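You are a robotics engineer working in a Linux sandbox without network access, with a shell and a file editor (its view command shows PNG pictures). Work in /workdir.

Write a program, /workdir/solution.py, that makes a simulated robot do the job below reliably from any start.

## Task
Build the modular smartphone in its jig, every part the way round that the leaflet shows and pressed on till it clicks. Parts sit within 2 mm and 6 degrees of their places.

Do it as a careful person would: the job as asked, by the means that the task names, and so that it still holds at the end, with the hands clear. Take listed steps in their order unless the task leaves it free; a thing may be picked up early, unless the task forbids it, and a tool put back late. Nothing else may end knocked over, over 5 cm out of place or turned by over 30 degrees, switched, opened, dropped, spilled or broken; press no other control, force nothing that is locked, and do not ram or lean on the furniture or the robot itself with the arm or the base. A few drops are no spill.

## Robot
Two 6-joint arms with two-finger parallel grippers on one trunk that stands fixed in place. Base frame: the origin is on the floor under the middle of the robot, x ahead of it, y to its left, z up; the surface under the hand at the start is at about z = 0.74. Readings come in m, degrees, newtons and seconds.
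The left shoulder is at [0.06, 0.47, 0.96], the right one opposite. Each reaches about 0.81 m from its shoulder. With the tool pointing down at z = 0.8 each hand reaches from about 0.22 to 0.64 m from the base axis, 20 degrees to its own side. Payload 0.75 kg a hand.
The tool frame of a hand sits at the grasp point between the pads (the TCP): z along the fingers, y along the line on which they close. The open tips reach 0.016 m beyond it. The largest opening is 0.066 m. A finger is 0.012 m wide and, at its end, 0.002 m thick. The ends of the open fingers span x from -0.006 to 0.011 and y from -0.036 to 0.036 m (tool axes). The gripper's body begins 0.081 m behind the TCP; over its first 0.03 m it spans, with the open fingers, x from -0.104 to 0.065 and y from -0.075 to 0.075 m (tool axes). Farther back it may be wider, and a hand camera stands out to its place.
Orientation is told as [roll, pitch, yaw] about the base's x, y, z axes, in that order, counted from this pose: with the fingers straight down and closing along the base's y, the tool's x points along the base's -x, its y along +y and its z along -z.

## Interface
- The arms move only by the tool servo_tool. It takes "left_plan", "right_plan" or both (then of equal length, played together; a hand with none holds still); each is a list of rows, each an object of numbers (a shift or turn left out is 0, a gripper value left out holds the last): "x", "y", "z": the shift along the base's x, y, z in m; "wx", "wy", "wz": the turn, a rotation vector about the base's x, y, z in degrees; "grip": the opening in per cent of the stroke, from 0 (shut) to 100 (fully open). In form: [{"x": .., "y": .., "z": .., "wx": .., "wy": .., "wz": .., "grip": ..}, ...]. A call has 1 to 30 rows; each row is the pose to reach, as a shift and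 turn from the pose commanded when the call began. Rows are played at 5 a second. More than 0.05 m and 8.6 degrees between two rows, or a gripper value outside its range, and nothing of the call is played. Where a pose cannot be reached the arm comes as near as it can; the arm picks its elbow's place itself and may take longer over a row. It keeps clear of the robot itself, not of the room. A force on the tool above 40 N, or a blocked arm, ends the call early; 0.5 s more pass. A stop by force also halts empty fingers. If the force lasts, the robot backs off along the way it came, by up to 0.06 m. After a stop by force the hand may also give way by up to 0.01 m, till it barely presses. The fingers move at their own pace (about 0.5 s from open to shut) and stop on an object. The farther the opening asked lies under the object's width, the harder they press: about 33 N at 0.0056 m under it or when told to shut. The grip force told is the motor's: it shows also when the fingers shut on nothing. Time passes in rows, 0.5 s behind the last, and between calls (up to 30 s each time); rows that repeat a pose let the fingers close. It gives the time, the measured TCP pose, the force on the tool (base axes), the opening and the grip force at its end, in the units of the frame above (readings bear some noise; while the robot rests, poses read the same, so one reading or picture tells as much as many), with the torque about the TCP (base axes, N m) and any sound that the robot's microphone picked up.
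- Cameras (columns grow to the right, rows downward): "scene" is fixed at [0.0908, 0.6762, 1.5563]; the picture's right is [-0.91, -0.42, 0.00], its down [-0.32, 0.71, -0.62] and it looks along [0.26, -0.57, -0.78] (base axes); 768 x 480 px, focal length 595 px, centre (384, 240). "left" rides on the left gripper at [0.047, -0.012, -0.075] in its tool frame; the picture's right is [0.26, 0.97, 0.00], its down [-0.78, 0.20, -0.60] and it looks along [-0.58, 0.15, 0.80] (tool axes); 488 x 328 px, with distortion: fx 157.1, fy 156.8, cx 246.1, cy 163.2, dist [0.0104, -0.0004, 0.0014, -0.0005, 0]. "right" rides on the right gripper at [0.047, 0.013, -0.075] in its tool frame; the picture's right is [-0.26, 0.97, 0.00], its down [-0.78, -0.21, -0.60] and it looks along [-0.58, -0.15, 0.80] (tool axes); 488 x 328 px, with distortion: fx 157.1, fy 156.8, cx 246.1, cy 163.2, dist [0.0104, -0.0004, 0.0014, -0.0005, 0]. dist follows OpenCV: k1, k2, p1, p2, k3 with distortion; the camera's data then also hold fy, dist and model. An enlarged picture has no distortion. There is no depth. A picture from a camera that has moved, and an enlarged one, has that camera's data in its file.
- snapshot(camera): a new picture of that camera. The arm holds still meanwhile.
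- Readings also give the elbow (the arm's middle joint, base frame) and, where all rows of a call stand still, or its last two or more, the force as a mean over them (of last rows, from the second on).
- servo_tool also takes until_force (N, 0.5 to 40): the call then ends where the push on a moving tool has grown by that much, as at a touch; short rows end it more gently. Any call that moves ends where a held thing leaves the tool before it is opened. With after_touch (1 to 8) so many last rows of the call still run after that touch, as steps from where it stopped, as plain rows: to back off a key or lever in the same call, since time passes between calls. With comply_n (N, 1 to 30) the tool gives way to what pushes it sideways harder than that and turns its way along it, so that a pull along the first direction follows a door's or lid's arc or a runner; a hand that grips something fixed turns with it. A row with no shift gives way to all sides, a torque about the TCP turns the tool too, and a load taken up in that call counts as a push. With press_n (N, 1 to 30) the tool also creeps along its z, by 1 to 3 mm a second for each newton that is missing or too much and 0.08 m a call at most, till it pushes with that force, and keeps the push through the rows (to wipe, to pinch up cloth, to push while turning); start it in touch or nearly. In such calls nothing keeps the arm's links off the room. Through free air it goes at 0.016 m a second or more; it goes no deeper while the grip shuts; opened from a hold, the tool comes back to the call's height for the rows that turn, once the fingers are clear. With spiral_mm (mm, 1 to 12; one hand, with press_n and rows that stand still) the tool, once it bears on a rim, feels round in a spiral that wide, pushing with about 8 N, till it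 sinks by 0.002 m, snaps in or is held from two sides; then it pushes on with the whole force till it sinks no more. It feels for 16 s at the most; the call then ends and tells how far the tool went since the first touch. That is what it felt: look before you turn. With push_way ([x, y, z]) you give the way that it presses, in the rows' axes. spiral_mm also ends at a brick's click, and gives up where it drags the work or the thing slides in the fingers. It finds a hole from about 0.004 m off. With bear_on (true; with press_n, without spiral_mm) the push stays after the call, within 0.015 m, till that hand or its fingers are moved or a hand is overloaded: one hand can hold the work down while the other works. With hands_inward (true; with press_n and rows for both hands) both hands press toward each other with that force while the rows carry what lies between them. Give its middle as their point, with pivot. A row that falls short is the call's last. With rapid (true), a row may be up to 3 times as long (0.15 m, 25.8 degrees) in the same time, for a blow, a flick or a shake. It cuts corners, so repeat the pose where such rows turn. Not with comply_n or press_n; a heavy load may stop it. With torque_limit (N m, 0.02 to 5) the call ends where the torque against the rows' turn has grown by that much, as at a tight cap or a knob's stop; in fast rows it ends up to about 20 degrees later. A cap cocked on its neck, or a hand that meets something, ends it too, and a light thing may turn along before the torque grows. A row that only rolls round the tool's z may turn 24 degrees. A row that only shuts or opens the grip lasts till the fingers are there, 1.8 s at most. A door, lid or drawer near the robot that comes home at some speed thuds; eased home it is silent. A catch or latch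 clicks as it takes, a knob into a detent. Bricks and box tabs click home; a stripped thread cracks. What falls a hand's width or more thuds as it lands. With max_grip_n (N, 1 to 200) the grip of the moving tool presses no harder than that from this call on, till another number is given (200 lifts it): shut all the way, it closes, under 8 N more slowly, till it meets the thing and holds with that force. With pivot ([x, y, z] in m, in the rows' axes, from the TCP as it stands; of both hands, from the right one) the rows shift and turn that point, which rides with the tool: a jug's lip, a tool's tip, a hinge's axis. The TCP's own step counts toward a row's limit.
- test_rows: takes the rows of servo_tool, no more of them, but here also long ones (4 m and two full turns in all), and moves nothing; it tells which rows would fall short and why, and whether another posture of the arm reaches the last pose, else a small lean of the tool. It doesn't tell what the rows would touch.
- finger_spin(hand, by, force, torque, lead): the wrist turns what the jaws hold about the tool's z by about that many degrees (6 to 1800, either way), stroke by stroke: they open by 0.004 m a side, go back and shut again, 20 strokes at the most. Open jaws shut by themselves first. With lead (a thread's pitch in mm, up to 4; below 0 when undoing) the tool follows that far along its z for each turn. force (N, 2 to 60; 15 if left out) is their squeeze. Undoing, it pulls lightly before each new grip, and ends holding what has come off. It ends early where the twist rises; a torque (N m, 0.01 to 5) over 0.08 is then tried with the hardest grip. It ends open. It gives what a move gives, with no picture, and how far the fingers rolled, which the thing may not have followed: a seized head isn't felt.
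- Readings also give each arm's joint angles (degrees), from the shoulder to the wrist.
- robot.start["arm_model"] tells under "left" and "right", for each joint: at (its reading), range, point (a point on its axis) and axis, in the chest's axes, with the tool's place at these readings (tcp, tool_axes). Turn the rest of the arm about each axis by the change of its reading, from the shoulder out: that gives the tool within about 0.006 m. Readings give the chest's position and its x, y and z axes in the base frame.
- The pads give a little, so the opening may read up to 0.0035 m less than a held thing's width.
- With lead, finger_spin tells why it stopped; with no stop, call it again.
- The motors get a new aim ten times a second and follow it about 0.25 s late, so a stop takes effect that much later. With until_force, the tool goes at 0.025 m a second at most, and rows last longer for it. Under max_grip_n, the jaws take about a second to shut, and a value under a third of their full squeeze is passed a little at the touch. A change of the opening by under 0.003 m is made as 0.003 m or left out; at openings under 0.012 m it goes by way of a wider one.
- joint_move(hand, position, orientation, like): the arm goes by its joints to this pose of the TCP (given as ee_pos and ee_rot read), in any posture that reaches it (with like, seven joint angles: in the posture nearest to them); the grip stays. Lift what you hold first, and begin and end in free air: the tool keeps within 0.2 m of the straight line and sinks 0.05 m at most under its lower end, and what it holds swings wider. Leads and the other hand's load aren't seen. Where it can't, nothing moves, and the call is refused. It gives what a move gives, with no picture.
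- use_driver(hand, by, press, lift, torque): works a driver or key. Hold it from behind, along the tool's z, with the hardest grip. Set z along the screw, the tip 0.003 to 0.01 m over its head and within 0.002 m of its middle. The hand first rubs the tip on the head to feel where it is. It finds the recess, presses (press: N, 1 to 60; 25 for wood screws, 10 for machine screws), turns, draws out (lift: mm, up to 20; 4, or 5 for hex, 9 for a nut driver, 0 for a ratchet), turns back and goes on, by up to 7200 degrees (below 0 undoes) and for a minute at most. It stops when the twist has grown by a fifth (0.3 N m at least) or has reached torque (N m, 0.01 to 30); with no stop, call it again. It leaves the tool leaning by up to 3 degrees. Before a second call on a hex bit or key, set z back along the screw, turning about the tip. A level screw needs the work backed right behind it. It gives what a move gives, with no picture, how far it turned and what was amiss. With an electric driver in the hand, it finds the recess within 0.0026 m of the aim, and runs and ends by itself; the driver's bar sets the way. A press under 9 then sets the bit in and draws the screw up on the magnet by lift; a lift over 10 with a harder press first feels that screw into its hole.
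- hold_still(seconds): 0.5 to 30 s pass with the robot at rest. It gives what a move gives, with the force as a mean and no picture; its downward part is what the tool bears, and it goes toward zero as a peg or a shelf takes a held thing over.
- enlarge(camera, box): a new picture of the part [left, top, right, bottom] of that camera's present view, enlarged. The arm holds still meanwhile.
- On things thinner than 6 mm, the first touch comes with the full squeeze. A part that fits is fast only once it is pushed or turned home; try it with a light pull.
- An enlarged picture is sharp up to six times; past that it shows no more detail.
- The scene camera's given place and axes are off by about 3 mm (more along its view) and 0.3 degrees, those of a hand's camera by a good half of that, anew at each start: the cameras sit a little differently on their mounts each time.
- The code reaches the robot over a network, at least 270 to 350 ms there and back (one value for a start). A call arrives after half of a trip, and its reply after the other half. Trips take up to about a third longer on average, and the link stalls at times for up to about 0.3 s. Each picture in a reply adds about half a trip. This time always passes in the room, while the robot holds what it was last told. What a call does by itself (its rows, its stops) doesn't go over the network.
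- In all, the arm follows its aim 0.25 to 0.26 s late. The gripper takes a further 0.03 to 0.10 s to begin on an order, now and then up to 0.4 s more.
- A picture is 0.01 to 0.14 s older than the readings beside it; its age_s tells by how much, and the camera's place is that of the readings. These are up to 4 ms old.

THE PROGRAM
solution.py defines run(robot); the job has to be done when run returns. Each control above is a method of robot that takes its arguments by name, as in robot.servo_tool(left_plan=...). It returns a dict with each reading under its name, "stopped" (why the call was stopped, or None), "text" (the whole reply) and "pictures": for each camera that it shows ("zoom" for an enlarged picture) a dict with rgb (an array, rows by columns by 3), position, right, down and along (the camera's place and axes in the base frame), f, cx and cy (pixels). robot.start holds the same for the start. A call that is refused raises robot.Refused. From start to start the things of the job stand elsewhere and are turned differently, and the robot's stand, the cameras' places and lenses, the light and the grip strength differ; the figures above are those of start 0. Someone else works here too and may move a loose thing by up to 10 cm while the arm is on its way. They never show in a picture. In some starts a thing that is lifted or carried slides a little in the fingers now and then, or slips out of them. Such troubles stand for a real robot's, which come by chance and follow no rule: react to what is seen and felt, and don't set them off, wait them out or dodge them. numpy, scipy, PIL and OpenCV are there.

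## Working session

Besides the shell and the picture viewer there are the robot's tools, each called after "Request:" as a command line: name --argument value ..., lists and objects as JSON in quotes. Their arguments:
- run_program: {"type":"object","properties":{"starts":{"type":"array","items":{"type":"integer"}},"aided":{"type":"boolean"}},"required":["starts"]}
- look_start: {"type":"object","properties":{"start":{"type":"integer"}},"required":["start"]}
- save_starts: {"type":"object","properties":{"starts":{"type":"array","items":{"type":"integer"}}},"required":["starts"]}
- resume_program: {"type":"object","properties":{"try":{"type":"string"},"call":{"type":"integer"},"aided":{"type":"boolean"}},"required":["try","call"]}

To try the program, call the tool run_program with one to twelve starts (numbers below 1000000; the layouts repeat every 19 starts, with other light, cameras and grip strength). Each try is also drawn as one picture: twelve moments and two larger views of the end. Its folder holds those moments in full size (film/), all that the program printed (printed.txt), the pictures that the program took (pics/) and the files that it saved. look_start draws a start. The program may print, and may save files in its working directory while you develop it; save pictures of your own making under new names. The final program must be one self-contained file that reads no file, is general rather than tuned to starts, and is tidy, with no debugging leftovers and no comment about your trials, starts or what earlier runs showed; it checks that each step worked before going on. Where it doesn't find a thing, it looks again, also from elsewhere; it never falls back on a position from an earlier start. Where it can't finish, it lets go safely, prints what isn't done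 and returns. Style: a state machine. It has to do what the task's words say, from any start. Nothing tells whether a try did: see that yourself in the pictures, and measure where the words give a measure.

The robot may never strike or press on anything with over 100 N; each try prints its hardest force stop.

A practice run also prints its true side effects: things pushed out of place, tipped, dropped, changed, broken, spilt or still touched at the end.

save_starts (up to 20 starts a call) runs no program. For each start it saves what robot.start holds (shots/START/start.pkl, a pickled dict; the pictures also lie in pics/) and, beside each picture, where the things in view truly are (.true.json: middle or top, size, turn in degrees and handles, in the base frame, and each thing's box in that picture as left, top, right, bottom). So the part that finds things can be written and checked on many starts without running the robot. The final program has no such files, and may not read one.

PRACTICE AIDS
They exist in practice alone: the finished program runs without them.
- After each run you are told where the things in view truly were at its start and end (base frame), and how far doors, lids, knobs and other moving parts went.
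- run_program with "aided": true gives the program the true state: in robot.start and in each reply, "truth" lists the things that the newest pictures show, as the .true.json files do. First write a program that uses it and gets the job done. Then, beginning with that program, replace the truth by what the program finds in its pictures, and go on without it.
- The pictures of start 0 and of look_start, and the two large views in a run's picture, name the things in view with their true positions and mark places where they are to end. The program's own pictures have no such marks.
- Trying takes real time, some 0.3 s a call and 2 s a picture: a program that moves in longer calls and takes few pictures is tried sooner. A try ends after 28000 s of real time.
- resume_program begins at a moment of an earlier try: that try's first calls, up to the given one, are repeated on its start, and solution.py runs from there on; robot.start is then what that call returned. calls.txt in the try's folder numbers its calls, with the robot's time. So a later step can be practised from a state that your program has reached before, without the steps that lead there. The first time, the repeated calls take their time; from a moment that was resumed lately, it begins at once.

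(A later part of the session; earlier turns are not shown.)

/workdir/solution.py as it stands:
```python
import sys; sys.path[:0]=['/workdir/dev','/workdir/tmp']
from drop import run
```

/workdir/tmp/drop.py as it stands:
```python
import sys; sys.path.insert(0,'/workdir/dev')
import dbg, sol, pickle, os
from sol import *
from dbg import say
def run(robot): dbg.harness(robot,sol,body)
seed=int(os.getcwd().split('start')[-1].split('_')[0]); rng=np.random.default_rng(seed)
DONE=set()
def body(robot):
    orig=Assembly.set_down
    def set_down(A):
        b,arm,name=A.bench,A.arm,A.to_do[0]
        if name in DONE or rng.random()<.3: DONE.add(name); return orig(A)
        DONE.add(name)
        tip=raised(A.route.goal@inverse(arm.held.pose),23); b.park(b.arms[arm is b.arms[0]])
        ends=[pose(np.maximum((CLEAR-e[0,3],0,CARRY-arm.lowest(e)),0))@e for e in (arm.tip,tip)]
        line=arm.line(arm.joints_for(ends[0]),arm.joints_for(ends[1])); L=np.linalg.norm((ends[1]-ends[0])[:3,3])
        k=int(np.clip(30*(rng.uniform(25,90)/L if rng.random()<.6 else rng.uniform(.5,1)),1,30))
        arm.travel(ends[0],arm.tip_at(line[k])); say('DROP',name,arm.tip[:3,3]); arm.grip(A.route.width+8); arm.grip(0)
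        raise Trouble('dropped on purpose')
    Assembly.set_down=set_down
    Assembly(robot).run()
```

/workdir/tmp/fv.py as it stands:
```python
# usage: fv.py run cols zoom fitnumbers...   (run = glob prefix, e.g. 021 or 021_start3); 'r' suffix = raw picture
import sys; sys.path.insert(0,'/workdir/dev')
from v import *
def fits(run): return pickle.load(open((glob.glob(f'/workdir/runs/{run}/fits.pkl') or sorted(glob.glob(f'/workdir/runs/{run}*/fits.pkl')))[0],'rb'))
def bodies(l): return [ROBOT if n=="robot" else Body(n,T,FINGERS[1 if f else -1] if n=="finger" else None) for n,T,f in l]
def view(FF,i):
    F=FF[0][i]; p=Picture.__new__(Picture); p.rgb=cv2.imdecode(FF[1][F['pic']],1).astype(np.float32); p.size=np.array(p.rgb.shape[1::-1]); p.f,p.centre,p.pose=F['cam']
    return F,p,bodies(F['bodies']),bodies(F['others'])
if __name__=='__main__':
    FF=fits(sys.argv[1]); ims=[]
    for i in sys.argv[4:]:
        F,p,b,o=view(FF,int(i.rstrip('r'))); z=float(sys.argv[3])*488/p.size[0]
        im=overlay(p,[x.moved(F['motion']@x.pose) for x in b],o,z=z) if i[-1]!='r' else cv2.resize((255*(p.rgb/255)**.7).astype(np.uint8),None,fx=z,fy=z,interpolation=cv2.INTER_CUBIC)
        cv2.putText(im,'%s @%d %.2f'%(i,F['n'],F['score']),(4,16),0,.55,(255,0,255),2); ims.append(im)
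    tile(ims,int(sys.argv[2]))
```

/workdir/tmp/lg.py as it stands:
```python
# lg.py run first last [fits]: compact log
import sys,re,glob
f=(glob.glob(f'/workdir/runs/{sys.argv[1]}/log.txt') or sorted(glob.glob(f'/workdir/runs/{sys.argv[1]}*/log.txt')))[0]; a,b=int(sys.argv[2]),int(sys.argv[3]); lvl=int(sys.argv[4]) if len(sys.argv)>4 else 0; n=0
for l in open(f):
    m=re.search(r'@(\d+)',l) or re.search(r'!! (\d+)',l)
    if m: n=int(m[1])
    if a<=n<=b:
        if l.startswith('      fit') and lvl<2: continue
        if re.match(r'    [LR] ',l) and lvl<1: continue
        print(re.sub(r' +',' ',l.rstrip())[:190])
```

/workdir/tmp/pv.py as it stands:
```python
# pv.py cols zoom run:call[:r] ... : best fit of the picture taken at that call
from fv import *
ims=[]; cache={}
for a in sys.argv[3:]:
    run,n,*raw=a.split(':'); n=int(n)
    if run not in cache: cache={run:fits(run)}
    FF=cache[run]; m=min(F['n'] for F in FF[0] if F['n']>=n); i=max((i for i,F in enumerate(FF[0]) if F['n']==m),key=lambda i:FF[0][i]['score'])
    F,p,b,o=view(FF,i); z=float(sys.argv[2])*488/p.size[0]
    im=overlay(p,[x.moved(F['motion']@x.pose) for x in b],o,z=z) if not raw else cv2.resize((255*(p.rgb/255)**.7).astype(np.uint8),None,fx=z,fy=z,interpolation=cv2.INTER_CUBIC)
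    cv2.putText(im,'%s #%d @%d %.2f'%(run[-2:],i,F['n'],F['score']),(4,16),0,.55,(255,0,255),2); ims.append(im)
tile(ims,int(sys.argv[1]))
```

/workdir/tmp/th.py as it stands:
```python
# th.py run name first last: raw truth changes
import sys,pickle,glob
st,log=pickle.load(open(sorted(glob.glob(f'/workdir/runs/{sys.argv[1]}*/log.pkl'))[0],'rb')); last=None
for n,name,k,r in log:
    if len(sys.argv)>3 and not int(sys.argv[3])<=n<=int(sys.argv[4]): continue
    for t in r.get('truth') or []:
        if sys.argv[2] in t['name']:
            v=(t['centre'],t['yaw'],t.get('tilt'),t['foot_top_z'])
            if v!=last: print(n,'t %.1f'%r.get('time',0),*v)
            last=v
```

Request:
run_program --starts '[31,42,47,48,49,52,54,56,27,21]' --aided true

```text
start 31: the program ran to its end; ended at 1313 s after 515 calls; force stops 0; side effects: none; picture: runs/038_start31/film.png
truly, at the start (base frame, m): slim black battery middle [0.605, -0.091, 0.743], turned 28.0 degrees; green logic board middle [0.408, 0.3, 0.754], turned -114.0 degrees; blue socket board middle [0.283, 0.351, 0.755], turned -114.0 degrees; large silver camera middle [0.341, -0.03, 0.755], turned -77.0 degrees; gold camera middle [0.374, 0.381, 0.755], turned -114.0 degrees; small red camera middle [0.355, -0.089, 0.755], turned -77.0 degrees; grey earpiece middle [0.344, 0.329, 0.754], turned -114.0 degrees; black speaker box middle [0.445, -0.124, 0.755], turned -77.0 degrees; white card reader middle [0.398, 0.436, 0.754], turned -114.0 degrees; purple headphone module middle [0.373, -0.146, 0.755], turned -77.0 degrees; chip shield middle [0.462, 0.407, 0.754], turned -114.0 degrees; amber flex strip middle [0.293, -0.103, 0.755], turned -77.0 degrees; orange back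 shell middle [0.287, 0.134, 0.751], turned -95.0 degrees; black lens bezel middle [0.324, 0.442, 0.754], turned -114.0 degrees; module board middle [0.369, -0.085, 0.746], turned -77.0 degrees; smartphone frame middle [0.423, 0.14, 0.757], turned -90.0 degrees
truly, at the end (base frame, m): slim black battery middle [0.423, 0.14, 0.761], turned -90.0 degrees; green logic board middle [0.413, 0.185, 0.76], turned -90.0 degrees; blue socket board middle [0.283, 0.351, 0.755], turned -114.0 degrees; large silver camera middle [0.445, 0.202, 0.762], turned -90.0 degrees; gold camera middle [0.445, 0.182, 0.761], turned -90.0 degrees; small red camera middle [0.362, 0.073, 0.743], turned 90.0 degrees; grey earpiece middle [0.422, 0.207, 0.761], turned -89.0 degrees; black speaker box middle [0.445, -0.124, 0.755], turned -77.0 degrees; white card reader middle [0.399, 0.436, 0.754], turned -114.0 degrees; purple headphone module middle [0.373, -0.146, 0.755], turned -77.0 degrees; copper vibration module middle [0.438, 0.352, 0.754], turned -114.0 degrees; chip shield middle [0.462, 0.407, 0.754], turned -114.0 degrees; amber flex strip middle [0.293, -0.103, 0.755], turned -77.0 degrees; orange back shell middle [0.287, 0.134, 0.751], turned -95.0 degrees; black lens bezel middle [0.324, 0.442, 0.754], turned -114.0 degrees; smartphone frame middle [0.423, 0.14, 0.757], turned -90.0 degrees
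battery: dropped on purpose
battery: clicked into its seat
logic board: dropped on purpose
logic board: clicked into its seat
silver camera: clicked into its seat
gold camera: clicked into its seat
earpiece: dropped on purpose
earpiece: clicked into its seat
red camera: dropped on purpose
red camera: the fingers didn't close on the part
red camera: the arm falls short
red camera: the arm falls short
red camera: the hand doesn't come to its place
red camera: the hand doesn't come to its place
red camera: the hand doesn't come to its place
red camera: the hand doesn't come to its place
red camera: the hand doesn't come to its place
Not done: red camera, chip shield, vibration module, headphone module, socket board, card reader, speaker, flex strip, back shell, lens bezel

start 42: the program ran to its end; ended at 2097 s after 973 calls; force stops 0; side effects: none; picture: runs/038_start42/film.png
truly, at the start (base frame, m): slim black battery middle [0.578, 0.306, 0.743], turned -172.0 degrees; green logic board middle [0.484, 0.423, 0.754], turned -72.0 degrees; blue socket board middle [0.357, 0.377, 0.755], turned -72.0 degrees; large silver camera middle [0.451, 0.0, 0.755], turned -92.0 degrees; gold camera middle [0.404, 0.46, 0.755], turned -72.0 degrees; small red camera middle [0.449, -0.06, 0.755], turned -92.0 degrees; grey earpiece middle [0.418, 0.401, 0.754], turned -72.0 degrees; black speaker box middle [0.527, -0.118, 0.755], turned -92.0 degrees; white card reader middle [0.386, 0.517, 0.754], turned -72.0 degrees; copper vibration module middle [0.471, 0.481, 0.754], turned -72.0 degrees; chip shield middle [0.452, 0.539, 0.754], turned -72.0 degrees; amber flex strip middle [0.386, -0.058, 0.755], turned -92.0 degrees; orange back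 shell middle [0.327, 0.183, 0.751], turned -112.0 degrees; black lens bezel middle [0.327, 0.472, 0.754], turned -72.0 degrees; smartphone frame middle [0.473, 0.19, 0.757], turned -90.0 degrees; module board middle [0.404, 0.46, 0.746], turned -72.0 degrees
truly, at the end (base frame, m): slim black battery middle [0.473, 0.19, 0.761], turned -90.0 degrees; green logic board middle [0.463, 0.235, 0.76], turned -90.0 degrees; blue socket board middle [0.473, 0.127, 0.761], turned -90.0 degrees; large silver camera middle [0.495, 0.252, 0.762], turned -91.0 degrees; gold camera middle [0.495, 0.232, 0.761], turned -90.0 degrees; small red camera middle [0.45, 0.256, 0.761], turned -90.0 degrees; grey earpiece middle [0.472, 0.256, 0.761], turned -89.0 degrees; black speaker box middle [0.456, 0.148, 0.761], turned -90.0 degrees; white card reader middle [0.494, 0.148, 0.76], turned -89.0 degrees; copper vibration module middle [0.449, 0.127, 0.76], turned 0.0 degrees; chip shield middle [0.456, 0.235, 0.763], turned -90.0 degrees; amber flex strip middle [0.477, 0.18, 0.764], turned -90.0 degrees; orange back shell middle [0.473, 0.19, 0.769], turned -90.0 degrees; black lens bezel middle [0.495, 0.242, 0.771], turned -90.0 degrees; smartphone frame middle [0.473, 0.19, 0.757], turned -90.0 degrees; module board middle [0.463, -0.063, 0.746], turned -91.0 degrees
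battery: dropped on purpose
battery: clicked into its seat
logic board: dropped on purpose
logic board: clicked into its seat
silver camera: dropped on purpose
silver camera: clicked into its seat
gold camera: dropped on purpose
gold camera: clicked into its seat
earpiece: dropped on purpose
earpiece: clicked into its seat
red camera: clicked into its seat
chip shield: dropped on purpose
chip shield: the fingers didn't close on the part
chip shield: clicked into its seat
vibration module: dropped on purpose
vibration module: clicked into its seat
headphone module: dropped on purpose
headphone module: clicked into its seat
socket board: clicked into its seat
card reader: dropped on purpose
card reader: clicked into its seat
speaker: dropped on purpose
speaker: clicked into its seat
flex strip: dropped on purpose
flex strip: clicked into its seat
back shell: clicked into its seat
lens bezel: clicked into its seat
The phone is built.

start 47: the program ran to its end; ended at 1392 s after 544 calls; force stops 0; side effects: none; picture: runs/038_start47/film.png
truly, at the start (base frame, m): slim black battery middle [0.497, 0.001, 0.748], turned 34.0 degrees; green logic board middle [0.487, 0.407, 0.754], turned -58.0 degrees; blue socket board middle [0.375, 0.331, 0.755], turned -58.0 degrees; large silver camera middle [0.368, -0.013, 0.755], turned -102.0 degrees; gold camera middle [0.4, 0.423, 0.755], turned -58.0 degrees; small red camera middle [0.356, -0.072, 0.755], turned -102.0 degrees; grey earpiece middle [0.427, 0.369, 0.754], turned -58.0 degrees; black speaker box middle [0.423, -0.142, 0.755], turned -102.0 degrees; white card reader middle [0.368, 0.474, 0.754], turned -58.0 degrees; purple headphone module middle [0.349, -0.131, 0.755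], turned -102.0 degrees; copper vibration module middle [0.459, 0.46, 0.754], turned -58.0 degrees; chip shield middle [0.427, 0.511, 0.754], turned -58.0 degrees; amber flex strip middle [0.294, -0.059, 0.755], turned -102.0 degrees; orange back shell middle [0.307, 0.144, 0.751], turned -102.0 degrees; black lens bezel middle [0.322, 0.415, 0.754], turned -58.0 degrees; smartphone frame middle [0.423, 0.14, 0.757], turned -90.0 degrees
truly, at the end (base frame, m): slim black battery middle [0.423, 0.14, 0.761], turned -90.0 degrees; green logic board middle [0.413, 0.185, 0.76], turned -90.0 degrees; blue socket board middle [0.375, 0.331, 0.755], turned -58.0 degrees; large silver camera middle [0.445, 0.202, 0.762], turned -91.0 degrees; gold camera middle [0.445, 0.182, 0.761], turned -91.0 degrees; small red camera middle [0.361, 0.139, 0.743], turned 7.0 degrees; grey earpiece middle [0.422, 0.206, 0.761], turned -90.0 degrees; black speaker box middle [0.424, -0.144, 0.755], turned -102.0 degrees; white card reader middle [0.368, 0.474, 0.754], turned -58.0 degrees; purple headphone module middle [0.35, -0.133, 0.755], turned -102.0 degrees; copper vibration module middle [0.459, 0.46, 0.754], turned -58.0 degrees; chip shield middle [0.427, 0.511, 0.754], turned -58.0 degrees; amber flex strip middle [0.296, -0.06, 0.755], turned -102.0 degrees; orange back shell middle [0.307, 0.144, 0.751], turned -102.0 degrees; black lens bezel middle [0.322, 0.415, 0.754], turned -58.0 degrees; smartphone frame middle [0.423, 0.14, 0.757], turned -90.0 degrees
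battery: the hand doesn't come to its place
battery: the hand doesn't come to its place
battery: the hand doesn't come to its place
battery: the hand doesn't come to its place
battery: dropped on purpose
battery: clicked into its seat
logic board: clicked into its seat
silver camera: dropped on purpose
silver camera: clicked into its seat
gold camera: dropped on purpose
gold camera: clicked into its seat
earpiece: dropped on purpose
earpiece: clicked into its seat
red camera: dropped on purpose
red camera: the hand doesn't come to its place
red camera: the hand doesn't come to its place
red camera: the hand doesn't come to its place
red camera: the hand doesn't come to its place
red camera: the hand doesn't come to its place
red camera: the hand doesn't come to its place
red camera: the hand doesn't come to its place
red camera: the hand doesn't come to its place
Not done: red camera, chip shield, vibration module, headphone module, socket board, card reader, speaker, flex strip, back shell, lens bezel

start 48: the program ran to its end; ended at 1712 s after 809 calls; force stops 0; side effects: none; picture: runs/038_start48/film.png
truly, at the start (base frame, m): slim black battery middle [0.293, -0.106, 0.746], turned 101.0 degrees; green logic board middle [0.43, 0.424, 0.754], turned -94.0 degrees; blue socket board middle [0.294, 0.428, 0.755], turned -94.0 degrees; large silver camera middle [0.323, 0.068, 0.755], turned -90.0 degrees; gold camera middle [0.368, 0.488, 0.755], turned -94.0 degrees; small red camera middle [0.322, 0.008, 0.755], turned -90.0 degrees; grey earpiece middle [0.36, 0.428, 0.754], turned -94.0 degrees; black speaker box middle [0.402, -0.047, 0.755], turned -90.0 degrees; white card reader middle [0.372, 0.548, 0.754], turned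 -94.0 degrees; purple headphone module middle [0.327, -0.052, 0.755], turned -90.0 degrees; copper vibration module middle [0.438, 0.483, 0.754], turned -94.0 degrees; chip shield middle [0.442, 0.543, 0.754], turned -94.0 degrees; amber flex strip middle [0.259, 0.009, 0.755], turned -90.0 degrees; orange back shell middle [0.27, 0.251, 0.751], turned -94.0 degrees; black lens bezel middle [0.301, 0.527, 0.754], turned -94.0 degrees; module board middle [0.337, 0.008, 0.746], turned -90.0 degrees
truly, at the end (base frame, m): green logic board middle [0.413, 0.285, 0.76], turned -90.0 degrees; blue socket board middle [0.423, 0.177, 0.761], turned -91.0 degrees; large silver camera middle [0.445, 0.302, 0.762], turned -90.0 degrees; gold camera middle [0.445, 0.282, 0.761], turned -90.0 degrees; small red camera middle [0.4, 0.306, 0.761], turned -89.0 degrees; grey earpiece middle [0.422, 0.306, 0.761], turned -90.0 degrees; black speaker box middle [0.406, 0.198, 0.761], turned -90.0 degrees; white card reader middle [0.444, 0.198, 0.76], turned -91.0 degrees; purple headphone module middle [0.447, 0.177, 0.761], turned -90.0 degrees; copper vibration module middle [0.399, 0.177, 0.76], turned 0.0 degrees; chip shield middle [0.406, 0.285, 0.763], turned -90.0 degrees; orange back shell middle [0.423, 0.24, 0.769], turned -90.0 degrees; black lens bezel middle [0.445, 0.292, 0.771], turned -90.0 degrees; module board middle [0.34, 0.009, 0.746], turned -90.0 degrees; smartphone frame middle [0.423, 0.24, 0.757], turned -90.0 degrees; small blue plug middle [0.268, -0.42, 0.744], turned 0.0 degrees
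battery: dropped on purpose
battery: clicked into its seat
logic board: dropped on purpose
logic board: clicked into its seat
silver camera: dropped on purpose
silver camera: clicked into its seat
gold camera: clicked into its seat
earpiece: clicked into its seat
red camera: clicked into its seat
chip shield: dropped on purpose
chip shield: clicked into its seat
vibration module: dropped on purpose
vibration module: clicked into its seat
headphone module: dropped on purpose
headphone module: clicked into its seat
socket board: dropped on purpose
socket board: clicked into its seat
card reader: dropped on purpose
card reader: clicked into its seat
speaker: clicked into its seat
flex strip: clicked into its seat
back shell: dropped on purpose
looking for the back shell: the jig isn't seen
back shell: clicked into its seat
lens bezel: dropped on purpose
lens bezel: clicked into its seat
The phone is built.

start 49: the program ran to its end; ended at 2321 s after 1015 calls; force stops 0; side effects: none; picture: runs/038_start49/film.png
truly, at the start (base frame, m): slim black battery middle [0.388, -0.2, 0.745], turned -70.0 degrees; green logic board middle [0.457, 0.408, 0.754], turned -82.0 degrees; blue socket board middle [0.324, 0.386, 0.755], turned -82.0 degrees; large silver camera middle [0.416, -0.006, 0.755], turned -83.0 degrees; gold camera middle [0.385, 0.459, 0.755], turned -82.0 degrees; small red camera middle [0.423, -0.066, 0.755], turned -83.0 degrees; grey earpiece middle [0.387, 0.399, 0.754], turned -82.0 degrees; black speaker box middle [0.509, -0.111, 0.755], turned -83.0 degrees; white card reader middle [0.377, 0.519, 0.754], turned -82.0 degrees; purple headphone module middle [0.435, -0.125, 0.755], turned -83.0 degrees; copper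 vibration module middle [0.454, 0.469, 0.754], turned -82.0 degrees; chip shield middle [0.446, 0.528, 0.754], turned -82.0 degrees; amber flex strip middle [0.361, -0.073, 0.755], turned -83.0 degrees; orange back shell middle [0.322, 0.235, 0.751], turned -109.0 degrees; black lens bezel middle [0.311, 0.485, 0.754], turned -82.0 degrees; module board middle [0.438, -0.064, 0.746], turned -83.0 degrees
truly, at the end (base frame, m): slim black battery middle [0.473, 0.19, 0.761], turned -90.0 degrees; green logic board middle [0.463, 0.235, 0.76], turned -90.0 degrees; blue socket board middle [0.473, 0.127, 0.761], turned -90.0 degrees; large silver camera middle [0.495, 0.252, 0.762], turned 90.0 degrees; gold camera middle [0.495, 0.232, 0.761], turned -90.0 degrees; small red camera middle [0.45, 0.256, 0.761], turned 0.0 degrees; grey earpiece middle [0.472, 0.256, 0.761], turned -91.0 degrees; white card reader middle [0.494, 0.148, 0.76], turned -90.0 degrees; purple headphone module middle [0.497, 0.127, 0.761], turned -90.0 degrees; chip shield middle [0.456, 0.235, 0.763], turned -90.0 degrees; amber flex strip middle [0.477, 0.18, 0.764], turned -90.0 degrees; orange back shell middle [0.473, 0.19, 0.769], turned -90.0 degrees; black lens bezel middle [0.495, 0.242, 0.771], turned -90.0 degrees; module board middle [0.438, -0.064, 0.746], turned -83.0 degrees; smartphone frame middle [0.473, 0.19, 0.757], turned -90.0 degrees
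battery: dropped on purpose
battery: clicked into its seat
logic board: dropped on purpose
logic board: clicked into its seat
silver camera: dropped on purpose
silver camera: clicked into its seat
gold camera: clicked into its seat
earpiece: dropped on purpose
earpiece: clicked into its seat
red camera: dropped on purpose
red camera: clicked into its seat
chip shield: clicked into its seat
vibration module: clicked into its seat
headphone module: dropped on purpose
headphone module: the arm falls short
headphone module: clicked into its seat
socket board: dropped on purpose
socket board: clicked into its seat
card reader: dropped on purpose
card reader: clicked into its seat
speaker: dropped on purpose
speaker: clicked into its seat
flex strip: the right board isn't seen
flex strip: clicked into its seat
back shell: dropped on purpose
back shell: clicked into its seat
lens bezel: dropped on purpose
lens bezel: clicked into its seat
The phone is built.

start 52: the program ran to its end; ended at 2927 s after 1166 calls; force stops 0; side effects: none; picture: runs/038_start52/film.png
truly, at the start (base frame, m): slim black battery middle [0.5, -0.155, 0.753], turned 58.0 degrees; green logic board middle [0.517, 0.243, 0.754], turned -102.0 degrees; blue socket board middle [0.384, 0.266, 0.755], turned -102.0 degrees; large silver camera middle [0.384, -0.125, 0.755], turned -83.0 degrees; gold camera middle [0.466, 0.314, 0.755], turned -102.0 degrees; small red camera middle [0.391, -0.185, 0.755], turned -83.0 degrees; grey earpiece middle [0.449, 0.257, 0.754], turned -102.0 degrees; black speaker box middle [0.477, -0.23, 0.755], turned -83.0 degrees; white card reader middle [0.478, 0.373, 0.754], turned -102.0 degrees; purple headphone module middle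 [0.403, -0.244, 0.755], turned -83.0 degrees; copper vibration module middle [0.534, 0.3, 0.754], turned -102.0 degrees; chip shield middle [0.547, 0.359, 0.754], turned -102.0 degrees; amber flex strip middle [0.328, -0.192, 0.755], turned -83.0 degrees; orange back shell middle [0.346, 0.061, 0.751], turned -99.0 degrees; black lens bezel middle [0.404, 0.363, 0.754], turned -102.0 degrees; module board middle [0.406, -0.183, 0.746], turned -83.0 degrees
truly, at the end (base frame, m): slim black battery middle [0.473, 0.09, 0.761], turned -90.0 degrees; green logic board middle [0.463, 0.135, 0.76], turned -90.0 degrees; blue socket board middle [0.473, 0.027, 0.761], turned -91.0 degrees; large silver camera middle [0.495, 0.152, 0.762], turned -90.0 degrees; small red camera middle [0.45, 0.156, 0.761], turned -89.0 degrees; grey earpiece middle [0.472, 0.157, 0.761], turned -90.0 degrees; black speaker box middle [0.456, 0.048, 0.761], turned -90.0 degrees; purple headphone module middle [0.497, 0.028, 0.761], turned -90.0 degrees; amber flex strip middle [0.477, 0.081, 0.764], turned -90.0 degrees; orange back shell middle [0.473, 0.09, 0.769], turned -90.0 degrees; black lens bezel middle [0.495, 0.142, 0.771], turned -90.0 degrees; module board middle [0.406, -0.183, 0.746], turned -83.0 degrees; smartphone frame middle [0.473, 0.09, 0.757], turned -90.0 degrees; module board middle [0.466, 0.314, 0.746], turned -102.0 degrees
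battery: dropped on purpose
battery: clicked into its seat
logic board: clicked into its seat
silver camera: dropped on purpose
silver camera: clicked into its seat
gold camera: clicked into its seat
earpiece: clicked into its seat
red camera: dropped on purpose
red camera: clicked into its seat
chip shield: clicked into its seat
vibration module: clicked into its seat
headphone module: dropped on purpose
headphone module: clicked into its seat
socket board: dropped on purpose
socket board: the fingers didn't close on the part
socket board: the fingers didn't close on the part
socket board: the fingers didn't close on the part
socket board: stopped in row 2 (left hand): the held thing left the tool; the commanded pose is now the measured one
socket board: clicked into its seat
card reader: dropped on purpose
card reader: clicked into its seat
speaker: dropped on purpose
speaker: clicked into its seat
flex strip: dropped on purpose
flex strip: clicked into its seat
back shell: clicked into its seat
lens bezel: dropped on purpose
lens bezel: clicked into its seat
The phone is built.

start 54: the program ran to its end; ended at 2294 s after 1001 calls; force stops 0; side effects: none; picture: runs/038_start54/film.png
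truly, at the start (base frame, m): slim black battery middle [0.581, -0.128, 0.746], turned -115.0 degrees; green logic board middle [0.525, 0.426, 0.754], turned -77.0 degrees; blue socket board middle [0.395, 0.392, 0.755], turned -77.0 degrees; large silver camera middle [0.425, 0.038, 0.755], turned -80.0 degrees; gold camera middle [0.449, 0.47, 0.755], turned -77.0 degrees; small red camera middle [0.436, -0.021, 0.755], turned -80.0 degrees; grey earpiece middle [0.457, 0.411, 0.754], turned -77.0 degrees; black speaker box middle [0.524, -0.061, 0.755], turned -80.0 degrees; white card reader middle [0.435, 0.529, 0.754], turned -77.0 degrees; purple headphone module middle [0.451, -0.079, 0.755], turned -80.0 degrees; copper vibration module middle [0.517, 0.486, 0.754], turned -77.0 degrees; chip shield middle [0.503, 0.545, 0.754], turned -77.0 degrees; amber flex strip middle [0.374, -0.032, 0.755], turned -80.0 degrees; orange back shell middle [0.311, 0.228, 0.751], turned -103.0 degrees; black lens bezel middle [0.373, 0.489, 0.754], turned -77.0 degrees; smartphone frame middle [0.473, 0.24, 0.757], turned -90.0 degrees
truly, at the end (base frame, m): slim black battery middle [0.473, 0.24, 0.761], turned -90.0 degrees; blue socket board middle [0.473, 0.177, 0.761], turned -90.0 degrees; large silver camera middle [0.495, 0.302, 0.762], turned -90.0 degrees; gold camera middle [0.495, 0.282, 0.761], turned 0.0 degrees; small red camera middle [0.45, 0.306, 0.761], turned -90.0 degrees; grey earpiece middle [0.472, 0.307, 0.761], turned -89.0 degrees; black speaker box middle [0.456, 0.198, 0.761], turned -90.0 degrees; white card reader middle [0.494, 0.198, 0.76], turned -91.0 degrees; purple headphone module middle [0.497, 0.178, 0.761], turned -90.0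 degrees; chip shield middle [0.456, 0.285, 0.763], turned -90.0 degrees; orange back shell middle [0.473, 0.24, 0.769], turned -90.0 degrees; black lens bezel middle [0.495, 0.292, 0.771], turned -90.0 degrees; module board middle [0.451, -0.018, 0.746], turned -80.0 degrees; smartphone frame middle [0.473, 0.24, 0.757], turned -90.0 degrees
battery: stopped in row 10 (left hand): the held thing left the tool; the commanded pose is now the measured one
battery: stopped in row 14 (left hand): the held thing left the tool; the commanded pose is now the measured one
battery: clicked into its seat
logic board: dropped on purpose
logic board: clicked into its seat
silver camera: clicked into its seat
gold camera: dropped on purpose
gold camera: clicked into its seat
earpiece: dropped on purpose
earpiece: clicked into its seat
red camera: dropped on purpose
red camera: clicked into its seat
chip shield: dropped on purpose
chip shield: clicked into its seat
vibration module: dropped on purpose
vibration module: clicked into its seat
headphone module: dropped on purpose
headphone module: clicked into its seat
socket board: clicked into its seat
card reader: clicked into its seat
speaker: dropped on purpose
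speaker: clicked into its seat
flex strip: clicked into its seat
back shell: clicked into its seat
lens bezel: clicked into its seat
The phone is built.

start 56: the program ran to its end; ended at 1685 s after 793 calls; force stops 0; side effects: none; picture: runs/038_start56/film.png
truly, at the start (base frame, m): slim black battery middle [0.551, -0.051, 0.743], turned -120.0 degrees; green logic board middle [0.381, 0.415, 0.754], turned -89.0 degrees; blue socket board middle [0.246, 0.407, 0.755], turned -89.0 degrees; large silver camera middle [0.313, 0.058, 0.755], turned -85.0 degrees; gold camera middle [0.314, 0.473, 0.755], turned -89.0 degrees; small red camera middle [0.318, -0.002, 0.755], turned -85.0 degrees; grey earpiece middle [0.311, 0.413, 0.754], turned -89.0 degrees; black speaker box middle [0.402, -0.05, 0.755], turned -85.0 degrees; white card reader middle [0.313, 0.533, 0.754], turned -89.0 degrees; purple headphone module middle [0.328, -0.061, 0.755], turned -85.0 degrees; copper vibration module middle [0.384, 0.475, 0.754], turned -89.0 degrees; chip shield middle [0.383, 0.535, 0.754], turned -89.0 degrees; amber flex strip middle [0.255, -0.007, 0.755], turned -85.0 degrees; orange back shell middle [0.224, 0.236, 0.751], turned 76.0 degrees; black lens bezel middle [0.243, 0.506, 0.754], turned -89.0 degrees; module board middle [0.333, -0.001, 0.746], turned -85.0 degrees
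truly, at the end (base frame, m): green logic board middle [0.363, 0.285, 0.76], turned -90.0 degrees; blue socket board middle [0.373, 0.177, 0.761], turned -90.0 degrees; large silver camera middle [0.395, 0.302, 0.762], turned -90.0 degrees; gold camera middle [0.395, 0.282, 0.761], turned -91.0 degrees; small red camera middle [0.35, 0.306, 0.761], turned -91.0 degrees; grey earpiece middle [0.372, 0.306, 0.761], turned -90.0 degrees; black speaker box middle [0.356, 0.198, 0.761], turned -90.0 degrees; white card reader middle [0.394, 0.198, 0.76], turned -90.0 degrees; purple headphone module middle [0.397, 0.177, 0.761], turned -91.0 degrees; copper vibration module middle [0.349, 0.177, 0.76], turned -89.0 degrees; chip shield middle [0.356, 0.285, 0.763], turned -91.0 degrees; orange back shell middle [0.373, 0.24, 0.769], turned -90.0 degrees; black lens bezel middle [0.395, 0.292, 0.771], turned -90.0 degrees; module board middle [0.333, -0.001, 0.746], turned -85.0 degrees; smartphone frame middle [0.373, 0.24, 0.757], turned -90.0 degrees; large yellow plug middle [0.268, -0.421, 0.744], turned 0.0 degrees
battery: dropped on purpose
battery: clicked into its seat
logic board: dropped on purpose
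logic board: clicked into its seat
silver camera: dropped on purpose
silver camera: clicked into its seat
gold camera: clicked into its seat
earpiece: clicked into its seat
red camera: dropped on purpose
red camera: clicked into its seat
chip shield: dropped on purpose
chip shield: clicked into its seat
vibration module: clicked into its seat
headphone module: clicked into its seat
socket board: dropped on purpose
socket board: clicked into its seat
card reader: dropped on purpose
card reader: clicked into its seat
speaker: dropped on purpose
speaker: clicked into its seat
flex strip: dropped on purpose
flex strip: clicked into its seat
back shell: dropped on purpose
looking for the back shell: the jig isn't seen
back shell: clicked into its seat
lens bezel: clicked into its seat
The phone is built.

start 27: the program ran to its end; ended at 2893 s after 1175 calls; force stops 0; side effects: none; picture: runs/038_start27/film.png
truly, at the start (base frame, m): slim black battery middle [0.577, -0.361, 0.743], turned 75.0 degrees; green logic board middle [0.583, 0.229, 0.754], turned -86.0 degrees; blue socket board middle [0.449, 0.214, 0.755], turned -86.0 degrees; large silver camera middle [0.465, -0.112, 0.755], turned -93.0 degrees; gold camera middle [0.514, 0.284, 0.755], turned -86.0 degrees; small red camera middle [0.462, -0.172, 0.755], turned -93.0 degrees; grey earpiece middle [0.513, 0.224, 0.754], turned -86.0 degrees; black speaker box middle [0.539, -0.231, 0.755], turned -93.0 degrees; white card reader middle [0.509, 0.344, 0.754], turned -86.0 degrees; purple headphone module middle [0.464, -0.232, 0.755], turned -93.0 degrees; copper vibration module middle [0.584, 0.289, 0.754], turned -86.0 degrees; chip shield middle [0.579, 0.349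, 0.754], turned -86.0 degrees; amber flex strip middle [0.399, -0.169, 0.755], turned -93.0 degrees; orange back shell middle [0.376, 0.034, 0.751], turned -111.0 degrees; black lens bezel middle [0.441, 0.313, 0.754], turned -86.0 degrees; module board middle [0.477, -0.173, 0.746], turned -93.0 degrees
truly, at the end (base frame, m): green logic board middle [0.513, 0.085, 0.76], turned -89.0 degrees; blue socket board middle [0.523, -0.023, 0.761], turned -90.0 degrees; large silver camera middle [0.545, 0.102, 0.762], turned -90.0 degrees; small red camera middle [0.5, 0.106, 0.761], turned -91.0 degrees; purple headphone module middle [0.547, -0.022, 0.761], turned -89.0 degrees; amber flex strip middle [0.527, 0.031, 0.764], turned 90.0 degrees; orange back shell middle [0.523, 0.04, 0.769], turned -90.0 degrees; black lens bezel middle [0.545, 0.092, 0.771], turned -89.0 degrees; module board middle [0.478, -0.173, 0.746], turned -92.0 degrees; smartphone frame middle [0.523, 0.04, 0.757], turned -90.0 degrees; module board middle [0.514, 0.284, 0.746], turned -86.0 degrees
battery: dropped on purpose
battery: clicked into its seat
logic board: dropped on purpose
logic board: clicked into its seat
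silver camera: clicked into its seat
gold camera: clicked into its seat
earpiece: clicked into its seat
red camera: dropped on purpose
red camera: clicked into its seat
chip shield: dropped on purpose
chip shield: the fingers didn't close on the part
chip shield: clicked into its seat
vibration module: dropped on purpose
vibration module: clicked into its seat
headphone module: dropped on purpose
headphone module: clicked into its seat
socket board: dropped on purpose
socket board: clicked into its seat
card reader: dropped on purpose
card reader: the hand doesn't come to its place
card reader: clicked into its seat
speaker: dropped on purpose
speaker: clicked into its seat
flex strip: dropped on purpose
flex strip: stopped in row 9 (right hand): the held thing left the tool; the commanded pose is now the measured one
flex strip: the fingers didn't close on the part
flex strip: clicked into its seat
back shell: clicked into its seat
lens bezel: dropped on purpose
lens bezel: clicked into its seat
The phone is built.

start 21: the program ran to its end; ended at 1854 s after 835 calls; force stops 0; side effects: none; picture: runs/038_start21/film.png
truly, at the start (base frame, m): slim black battery middle [0.403, 0.024, 0.751], turned -23.0 degrees; green logic board middle [0.354, 0.432, 0.754], turned -115.0 degrees; blue socket board middle [0.23, 0.484, 0.755], turned -115.0 degrees; large silver camera middle [0.275, 0.058, 0.755], turned -83.0 degrees; gold camera middle [0.32, 0.513, 0.755], turned -115.0 degrees; small red camera middle [0.282, -0.002, 0.755], turned -83.0 degrees; grey earpiece middle [0.29, 0.461, 0.754], turned -115.0 degrees; black speaker box middle [0.369, -0.046, 0.755], turned -83.0 degrees; white card reader middle [0.345, 0.568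, 0.754], turned -115.0 degrees; purple headphone module middle [0.295, -0.061, 0.755], turned -83.0 degrees; copper vibration module middle [0.384, 0.484, 0.754], turned -115.0 degrees; chip shield middle [0.409, 0.539, 0.754], turned -115.0 degrees; amber flex strip middle [0.22, -0.01, 0.755], turned -83.0 degrees; orange back shell middle [0.237, 0.221, 0.751], turned 112.0 degrees; black lens bezel middle [0.271, 0.575, 0.754], turned -115.0 degrees; module board middle [0.297, 0.0, 0.746], turned -83.0 degrees
truly, at the end (base frame, m): slim black battery middle [0.373, 0.24, 0.761], turned -90.0 degrees; green logic board middle [0.363, 0.285, 0.76], turned -90.0 degrees; blue socket board middle [0.373, 0.177, 0.761], turned -91.0 degrees; large silver camera middle [0.395, 0.302, 0.762], turned -90.0 degrees; gold camera middle [0.395, 0.282, 0.761], turned -89.0 degrees; small red camera middle [0.35, 0.306, 0.761], turned -2.0 degrees; grey earpiece middle [0.372, 0.306, 0.761], turned -90.0 degrees; black speaker box middle [0.356, 0.198, 0.761], turned -90.0 degrees; white card reader middle [0.394, 0.198, 0.76], turned -90.0 degrees; purple headphone module middle [0.397, 0.177, 0.761], turned -91.0 degrees; copper vibration module middle [0.349, 0.177, 0.76], turned -90.0 degrees; chip shield middle [0.356, 0.285, 0.763], turned -90.0 degrees; orange back shell middle [0.373, 0.24, 0.769], turned -90.0 degrees; black lens bezel middle [0.395, 0.292, 0.771], turned -89.0 degrees; module board middle [0.297, 0.0, 0.746], turned -83.0 degrees; smartphone frame middle [0.373, 0.24, 0.757], turned -90.0 degrees
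battery: dropped on purpose
battery: clicked into its seat
logic board: stopped in row 13 (left hand): the held thing left the tool; the commanded pose is now the measured one
logic board: clicked into its seat
silver camera: dropped on purpose
silver camera: clicked into its seat
gold camera: clicked into its seat
earpiece: dropped on purpose
earpiece: clicked into its seat
red camera: dropped on purpose
red camera: clicked into its seat
chip shield: dropped on purpose
chip shield: clicked into its seat
vibration module: clicked into its seat
headphone module: dropped on purpose
headphone module: clicked into its seat
socket board: dropped on purpose
looking for the socket board: the arm falls short
socket board: clicked into its seat
card reader: clicked into its seat
speaker: dropped on purpose
speaker: clicked into its seat
flex strip: dropped on purpose
flex strip: clicked into its seat
back shell: clicked into its seat
lens bezel: dropped on purpose
lens bezel: clicked into its seat
The phone is built.
```

```bash
cd /workdir; cp tmp/solution_run035.py solution.py; python tmp/lg.py 038_start47 15 135 1 | grep -v "travel" | cut -c1-170 | head -70; python tmp/th.py 038_start47 battery 0 140 | head
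```

```text
== plan ['battery'] @19 t=69
 route left tilt 14 width 56.0 + 9 cost 2.8 seat from [500.92 3.95 745.24] yaw 35 tilt 2
== pick ['battery'] @19 t=69
 L settle @28 (3) [-0.73 0.6 -6.03 -0.25 -1.14 -0.57] Fz 8.5 open 66.0 r 646
 TROUBLE the hand doesn't come to its place
== recover ['battery'] @28 t=98
== find ['battery'] @29 t=102
== plan ['battery'] @35 t=118
 route left tilt 18 width 56.0 + 9 cost 5.7 seat from [502.8 1.37 744.48] yaw 33 tilt 3
== pick ['battery'] @35 t=118
 L settle @43 (2) [-1.01 -1.01 0.14 -0.31 0.49 0.19] Fz -1.0 open 66.0 r 648
 L settle @55 (11) [ 2.38 -0.53 3.19 -0.53 -0.23 -0.05] Fz 8.4 open 66.0 r 650
 TROUBLE the hand doesn't come to its place
== recover ['battery'] @55 t=168
== find ['battery'] @56 t=173
== plan ['battery'] @62 t=189
 route left tilt 18 width 56.0 + 6 cost 9.1 seat from [502.89 1.25 744.53] yaw 34 tilt 3
== pick ['battery'] @62 t=189
 L settle @72 (4) [-1.4 0.12 -0.2 0.52 0.84 0.04] Fz 0.2 open 61.9 r 653
 L settle @79 (6) [ 1.55 -1.62 4.9 -0.01 -0.22 0.1 ] Fz 10.6 open 62.2 r 657
 TROUBLE the hand doesn't come to its place
== recover ['battery'] @79 t=236
== survey ['battery'] @80 t=240
== plan ['battery'] @96 t=292
 route left tilt 16 width 56.0 + 9 cost 11.0 seat from [503.99 0.47 744.31] yaw 33 tilt 1
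== pick ['battery'] @96 t=292
 L settle @103 (1) [ 0.95 -1.18 1.15 -0.14 -0.39 0.17] Fz -0.5 open 66.0 r 652
 L settle @117 (13) [ 0.21 0.66 2.51 -0.22 0.14 0.08] Fz 9.6 open 66.0 r 650
 TROUBLE the hand doesn't come to its place
== recover ['battery'] @117 t=345
== find ['battery'] @118 t=349
== plan ['battery'] @124 t=365
 route left tilt 21 width 56.0 + 6 cost 12.0 seat from [504.45 -0.98 744.35] yaw 33 tilt 3
== pick ['battery'] @124 t=365
 L settle @132 (2) [-0.98 -0.03 0.32 0.01 0.45 0.14] Fz -0.2 open 61.9 r 656
1 t 0.0 [0.497, 0.001, 0.748] 34.0 0 [0.745, 0.751]
29 t 102.4 [0.497, 0.0, 0.748] 34.0 0 [0.745, 0.751]
45 t 147.6 [0.497, 0.0, 0.748] 33.0 0 [0.745, 0.751]
47 t 151.7 [0.498, 0.0, 0.748] 33.0 0 [0.745, 0.751]
74 t 225.2 [0.498, -0.001, 0.748] 33.0 0 [0.745, 0.751]
79 t 235.8 [0.499, -0.001, 0.748] 33.0 0 [0.745, 0.751]
109 t 328.1 [0.499, -0.002, 0.748] 33.0 0 [0.745, 0.751]
135 t 399.5 [0.499, -0.003, 0.748] 33.0 0 [0.745, 0.751]
```

```bash
cd /workdir; python tmp/lg.py 038_start47 19 56 2 | cut -c1-130 | grep -v "fit#.* battery 0.[0-5]" | head -50; cd tmp; python pv.py 4 1 038_start47:23 038_start47:24 038_start47:25 038_start47:40 038_start47:41 038_start47:44 038_start47:73 038_start47:104
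```

```text
 fit#77 @19 jig 0.95 [-0.46 -0.33 -0.44 -0.01 -0.06 0.03]
 fit#78 @19 jig 0.95 [-0.46 -0.33 -0.44 -0.01 -0.06 0.03]
== plan ['battery'] @19 t=69
 route left tilt 14 width 56.0 + 9 cost 2.8 seat from [500.92 3.95 745.24] yaw 35 tilt 2
== pick ['battery'] @19 t=69
 R travel @21 (2) [-1.28 -1.42 -1.39 -0.34 -0.14 -0.25] Fz -0.2 open 66.0 r 240
 L travel @23 (2) [-1.77 3.64 -5.38 0.18 0.47 0.56] Fz -1.1 open 66.0 r 640
 fit#79 @24 right board 0.66 [ 0.69 1.66 -1.36 -0.06 -0.22 0.13]
 fit#80 @24 right board 0.66 [ 0.69 1.66 -1.36 -0.06 -0.22 0.13]
 fit#81 @24 right board 0.66 [ 0.65 1.78 -1.37 -0.07 -0.19 0.23]
 fit#82 @25 battery 0.87 [ 1.88 -2.51 -0.16 6.48 -0.65 -1.85]
 fit#83 @25 battery 0.87 [ 1.88 -2.51 -0.16 6.49 -0.65 -1.85]
 L settle @28 (3) [-0.73 0.6 -6.03 -0.25 -1.14 -0.57] Fz 8.5 open 66.0 r 646
 TROUBLE the hand doesn't come to its place
== recover ['battery'] @28 t=98
== find ['battery'] @29 t=102
 L travel @31 (2) [ 2.83 -2.69 3.4 -0.05 -0.68 0.07] Fz 0.7 open 66.0 r 245
 R travel @33 (2) [-3.93 -1.67 -2.38 0.02 0.26 0.11] Fz -0.7 open 66.0 r 634
 fit#84 @34 right board 0.79 [-2.44 -1.14 -0.25 -0.11 0.02 -0.01]
 fit#85 @34 right board 0.79 [-2.45 -1.14 -0.26 -0.11 0.02 -0.01]
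 fit#86 @35 battery 0.90 [-0.46 0.3 0.41 -0.21 0.05 -2.24]
 fit#87 @35 battery 0.89 [-0.01 0.18 0.44 3.31 -1.86 -0.22]
 fit#88 @35 battery 0.86 [-0.03 0.12 0.22 2.77 -0.6 -0.09]
 fit#89 @35 battery 0.79 [ 3.27 3.75 -2.99 -8.82 19.43 -2.38]
 fit#90 @35 battery 0.81 [ 0.28 -0.19 -2.19 -9.2 17.3 -0.37]
 fit#92 @35 battery 0.74 [ 3.12 3.69 -3.01 -8.58 19.45 -2.18]
 fit#93 @35 battery 0.76 [ 0.3 -0.2 -2.27 -9.25 17.14 -0.34]
 fit#95 @35 battery 0.73 [ 3.79 4.86 -2.81 -12.23 25.9 -1.83]
 fit#98 @35 battery 0.72 [ 3.8 4.87 -2.86 -12.24 25.86 -1.84]
 fit#122 @35 battery 0.76 [-0.13 -0.15 0.72 4.11 -0.67 0.15]
 fit#123 @35 battery 0.76 [ 0.14 0.23 0.28 2.77 -1.96 -0.07]
 fit#124 @35 battery 0.76 [-0.14 -0.15 0.72 4.13 -0.46 0.15]
 fit#125 @35 battery 0.76 [-0.05 0.07 0.56 -0.13 -0.02 0.1 ]
== plan ['battery'] @35 t=118
 route left tilt 18 width 56.0 + 9 cost 5.7 seat from [502.8 1.37 744.48] yaw 33 tilt 3
== pick ['battery'] @35 t=118
 R travel @37 (2) [ 0.3 2.65 0.76 0.2 0.16 -0.24] Fz -0.4 open 66.0 r 243
 L travel @39 (2) [-1.21 4.39 -4.32 0.4 0.28 0.02] Fz -1.4 open 66.0 r 643
 fit#128 @40 right board 0.66 [-0.11 -0. 0.14 -0.13 -0.15 0.2 ]
 fit#129 @40 right board 0.66 [-0.11 -0. 0.14 -0.13 -0.15 0.2 ]
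 fit#130 @40 right board 0.66 [-0.11 -0. 0.14 -0.13 -0.15 0.2 ]
 fit#131 @41 battery 0.89 [ 0.47 -0.43 -0.01 7.02 -0.54 -0.14]
 fit#132 @41 battery 0.89 [ 0.47 -0.43 -0. 7.02 -0.54 -0.14]
 L settle @43 (2) [-1.01 -1.01 0.14 -0.31 0.49 0.19] Fz -1.0 open 66.0 r 648
 fit#133 @44 battery 0.88 [ 0.31 -0.24 0.31 0.31 0.4 0.06]
 fit#134 @44 battery 0.88 [ 0.31 -0.24 0.31 0.32 0.4 0.06]
 L settle @55 (11) [ 2.38 -0.53 3.19 -0.53 -0.23 -0.05] Fz 8.4 open 66.0 r 650
 TROUBLE the hand doesn't come to its place
== recover ['battery'] @55 t=168
== find ['battery'] @56 t=173
```

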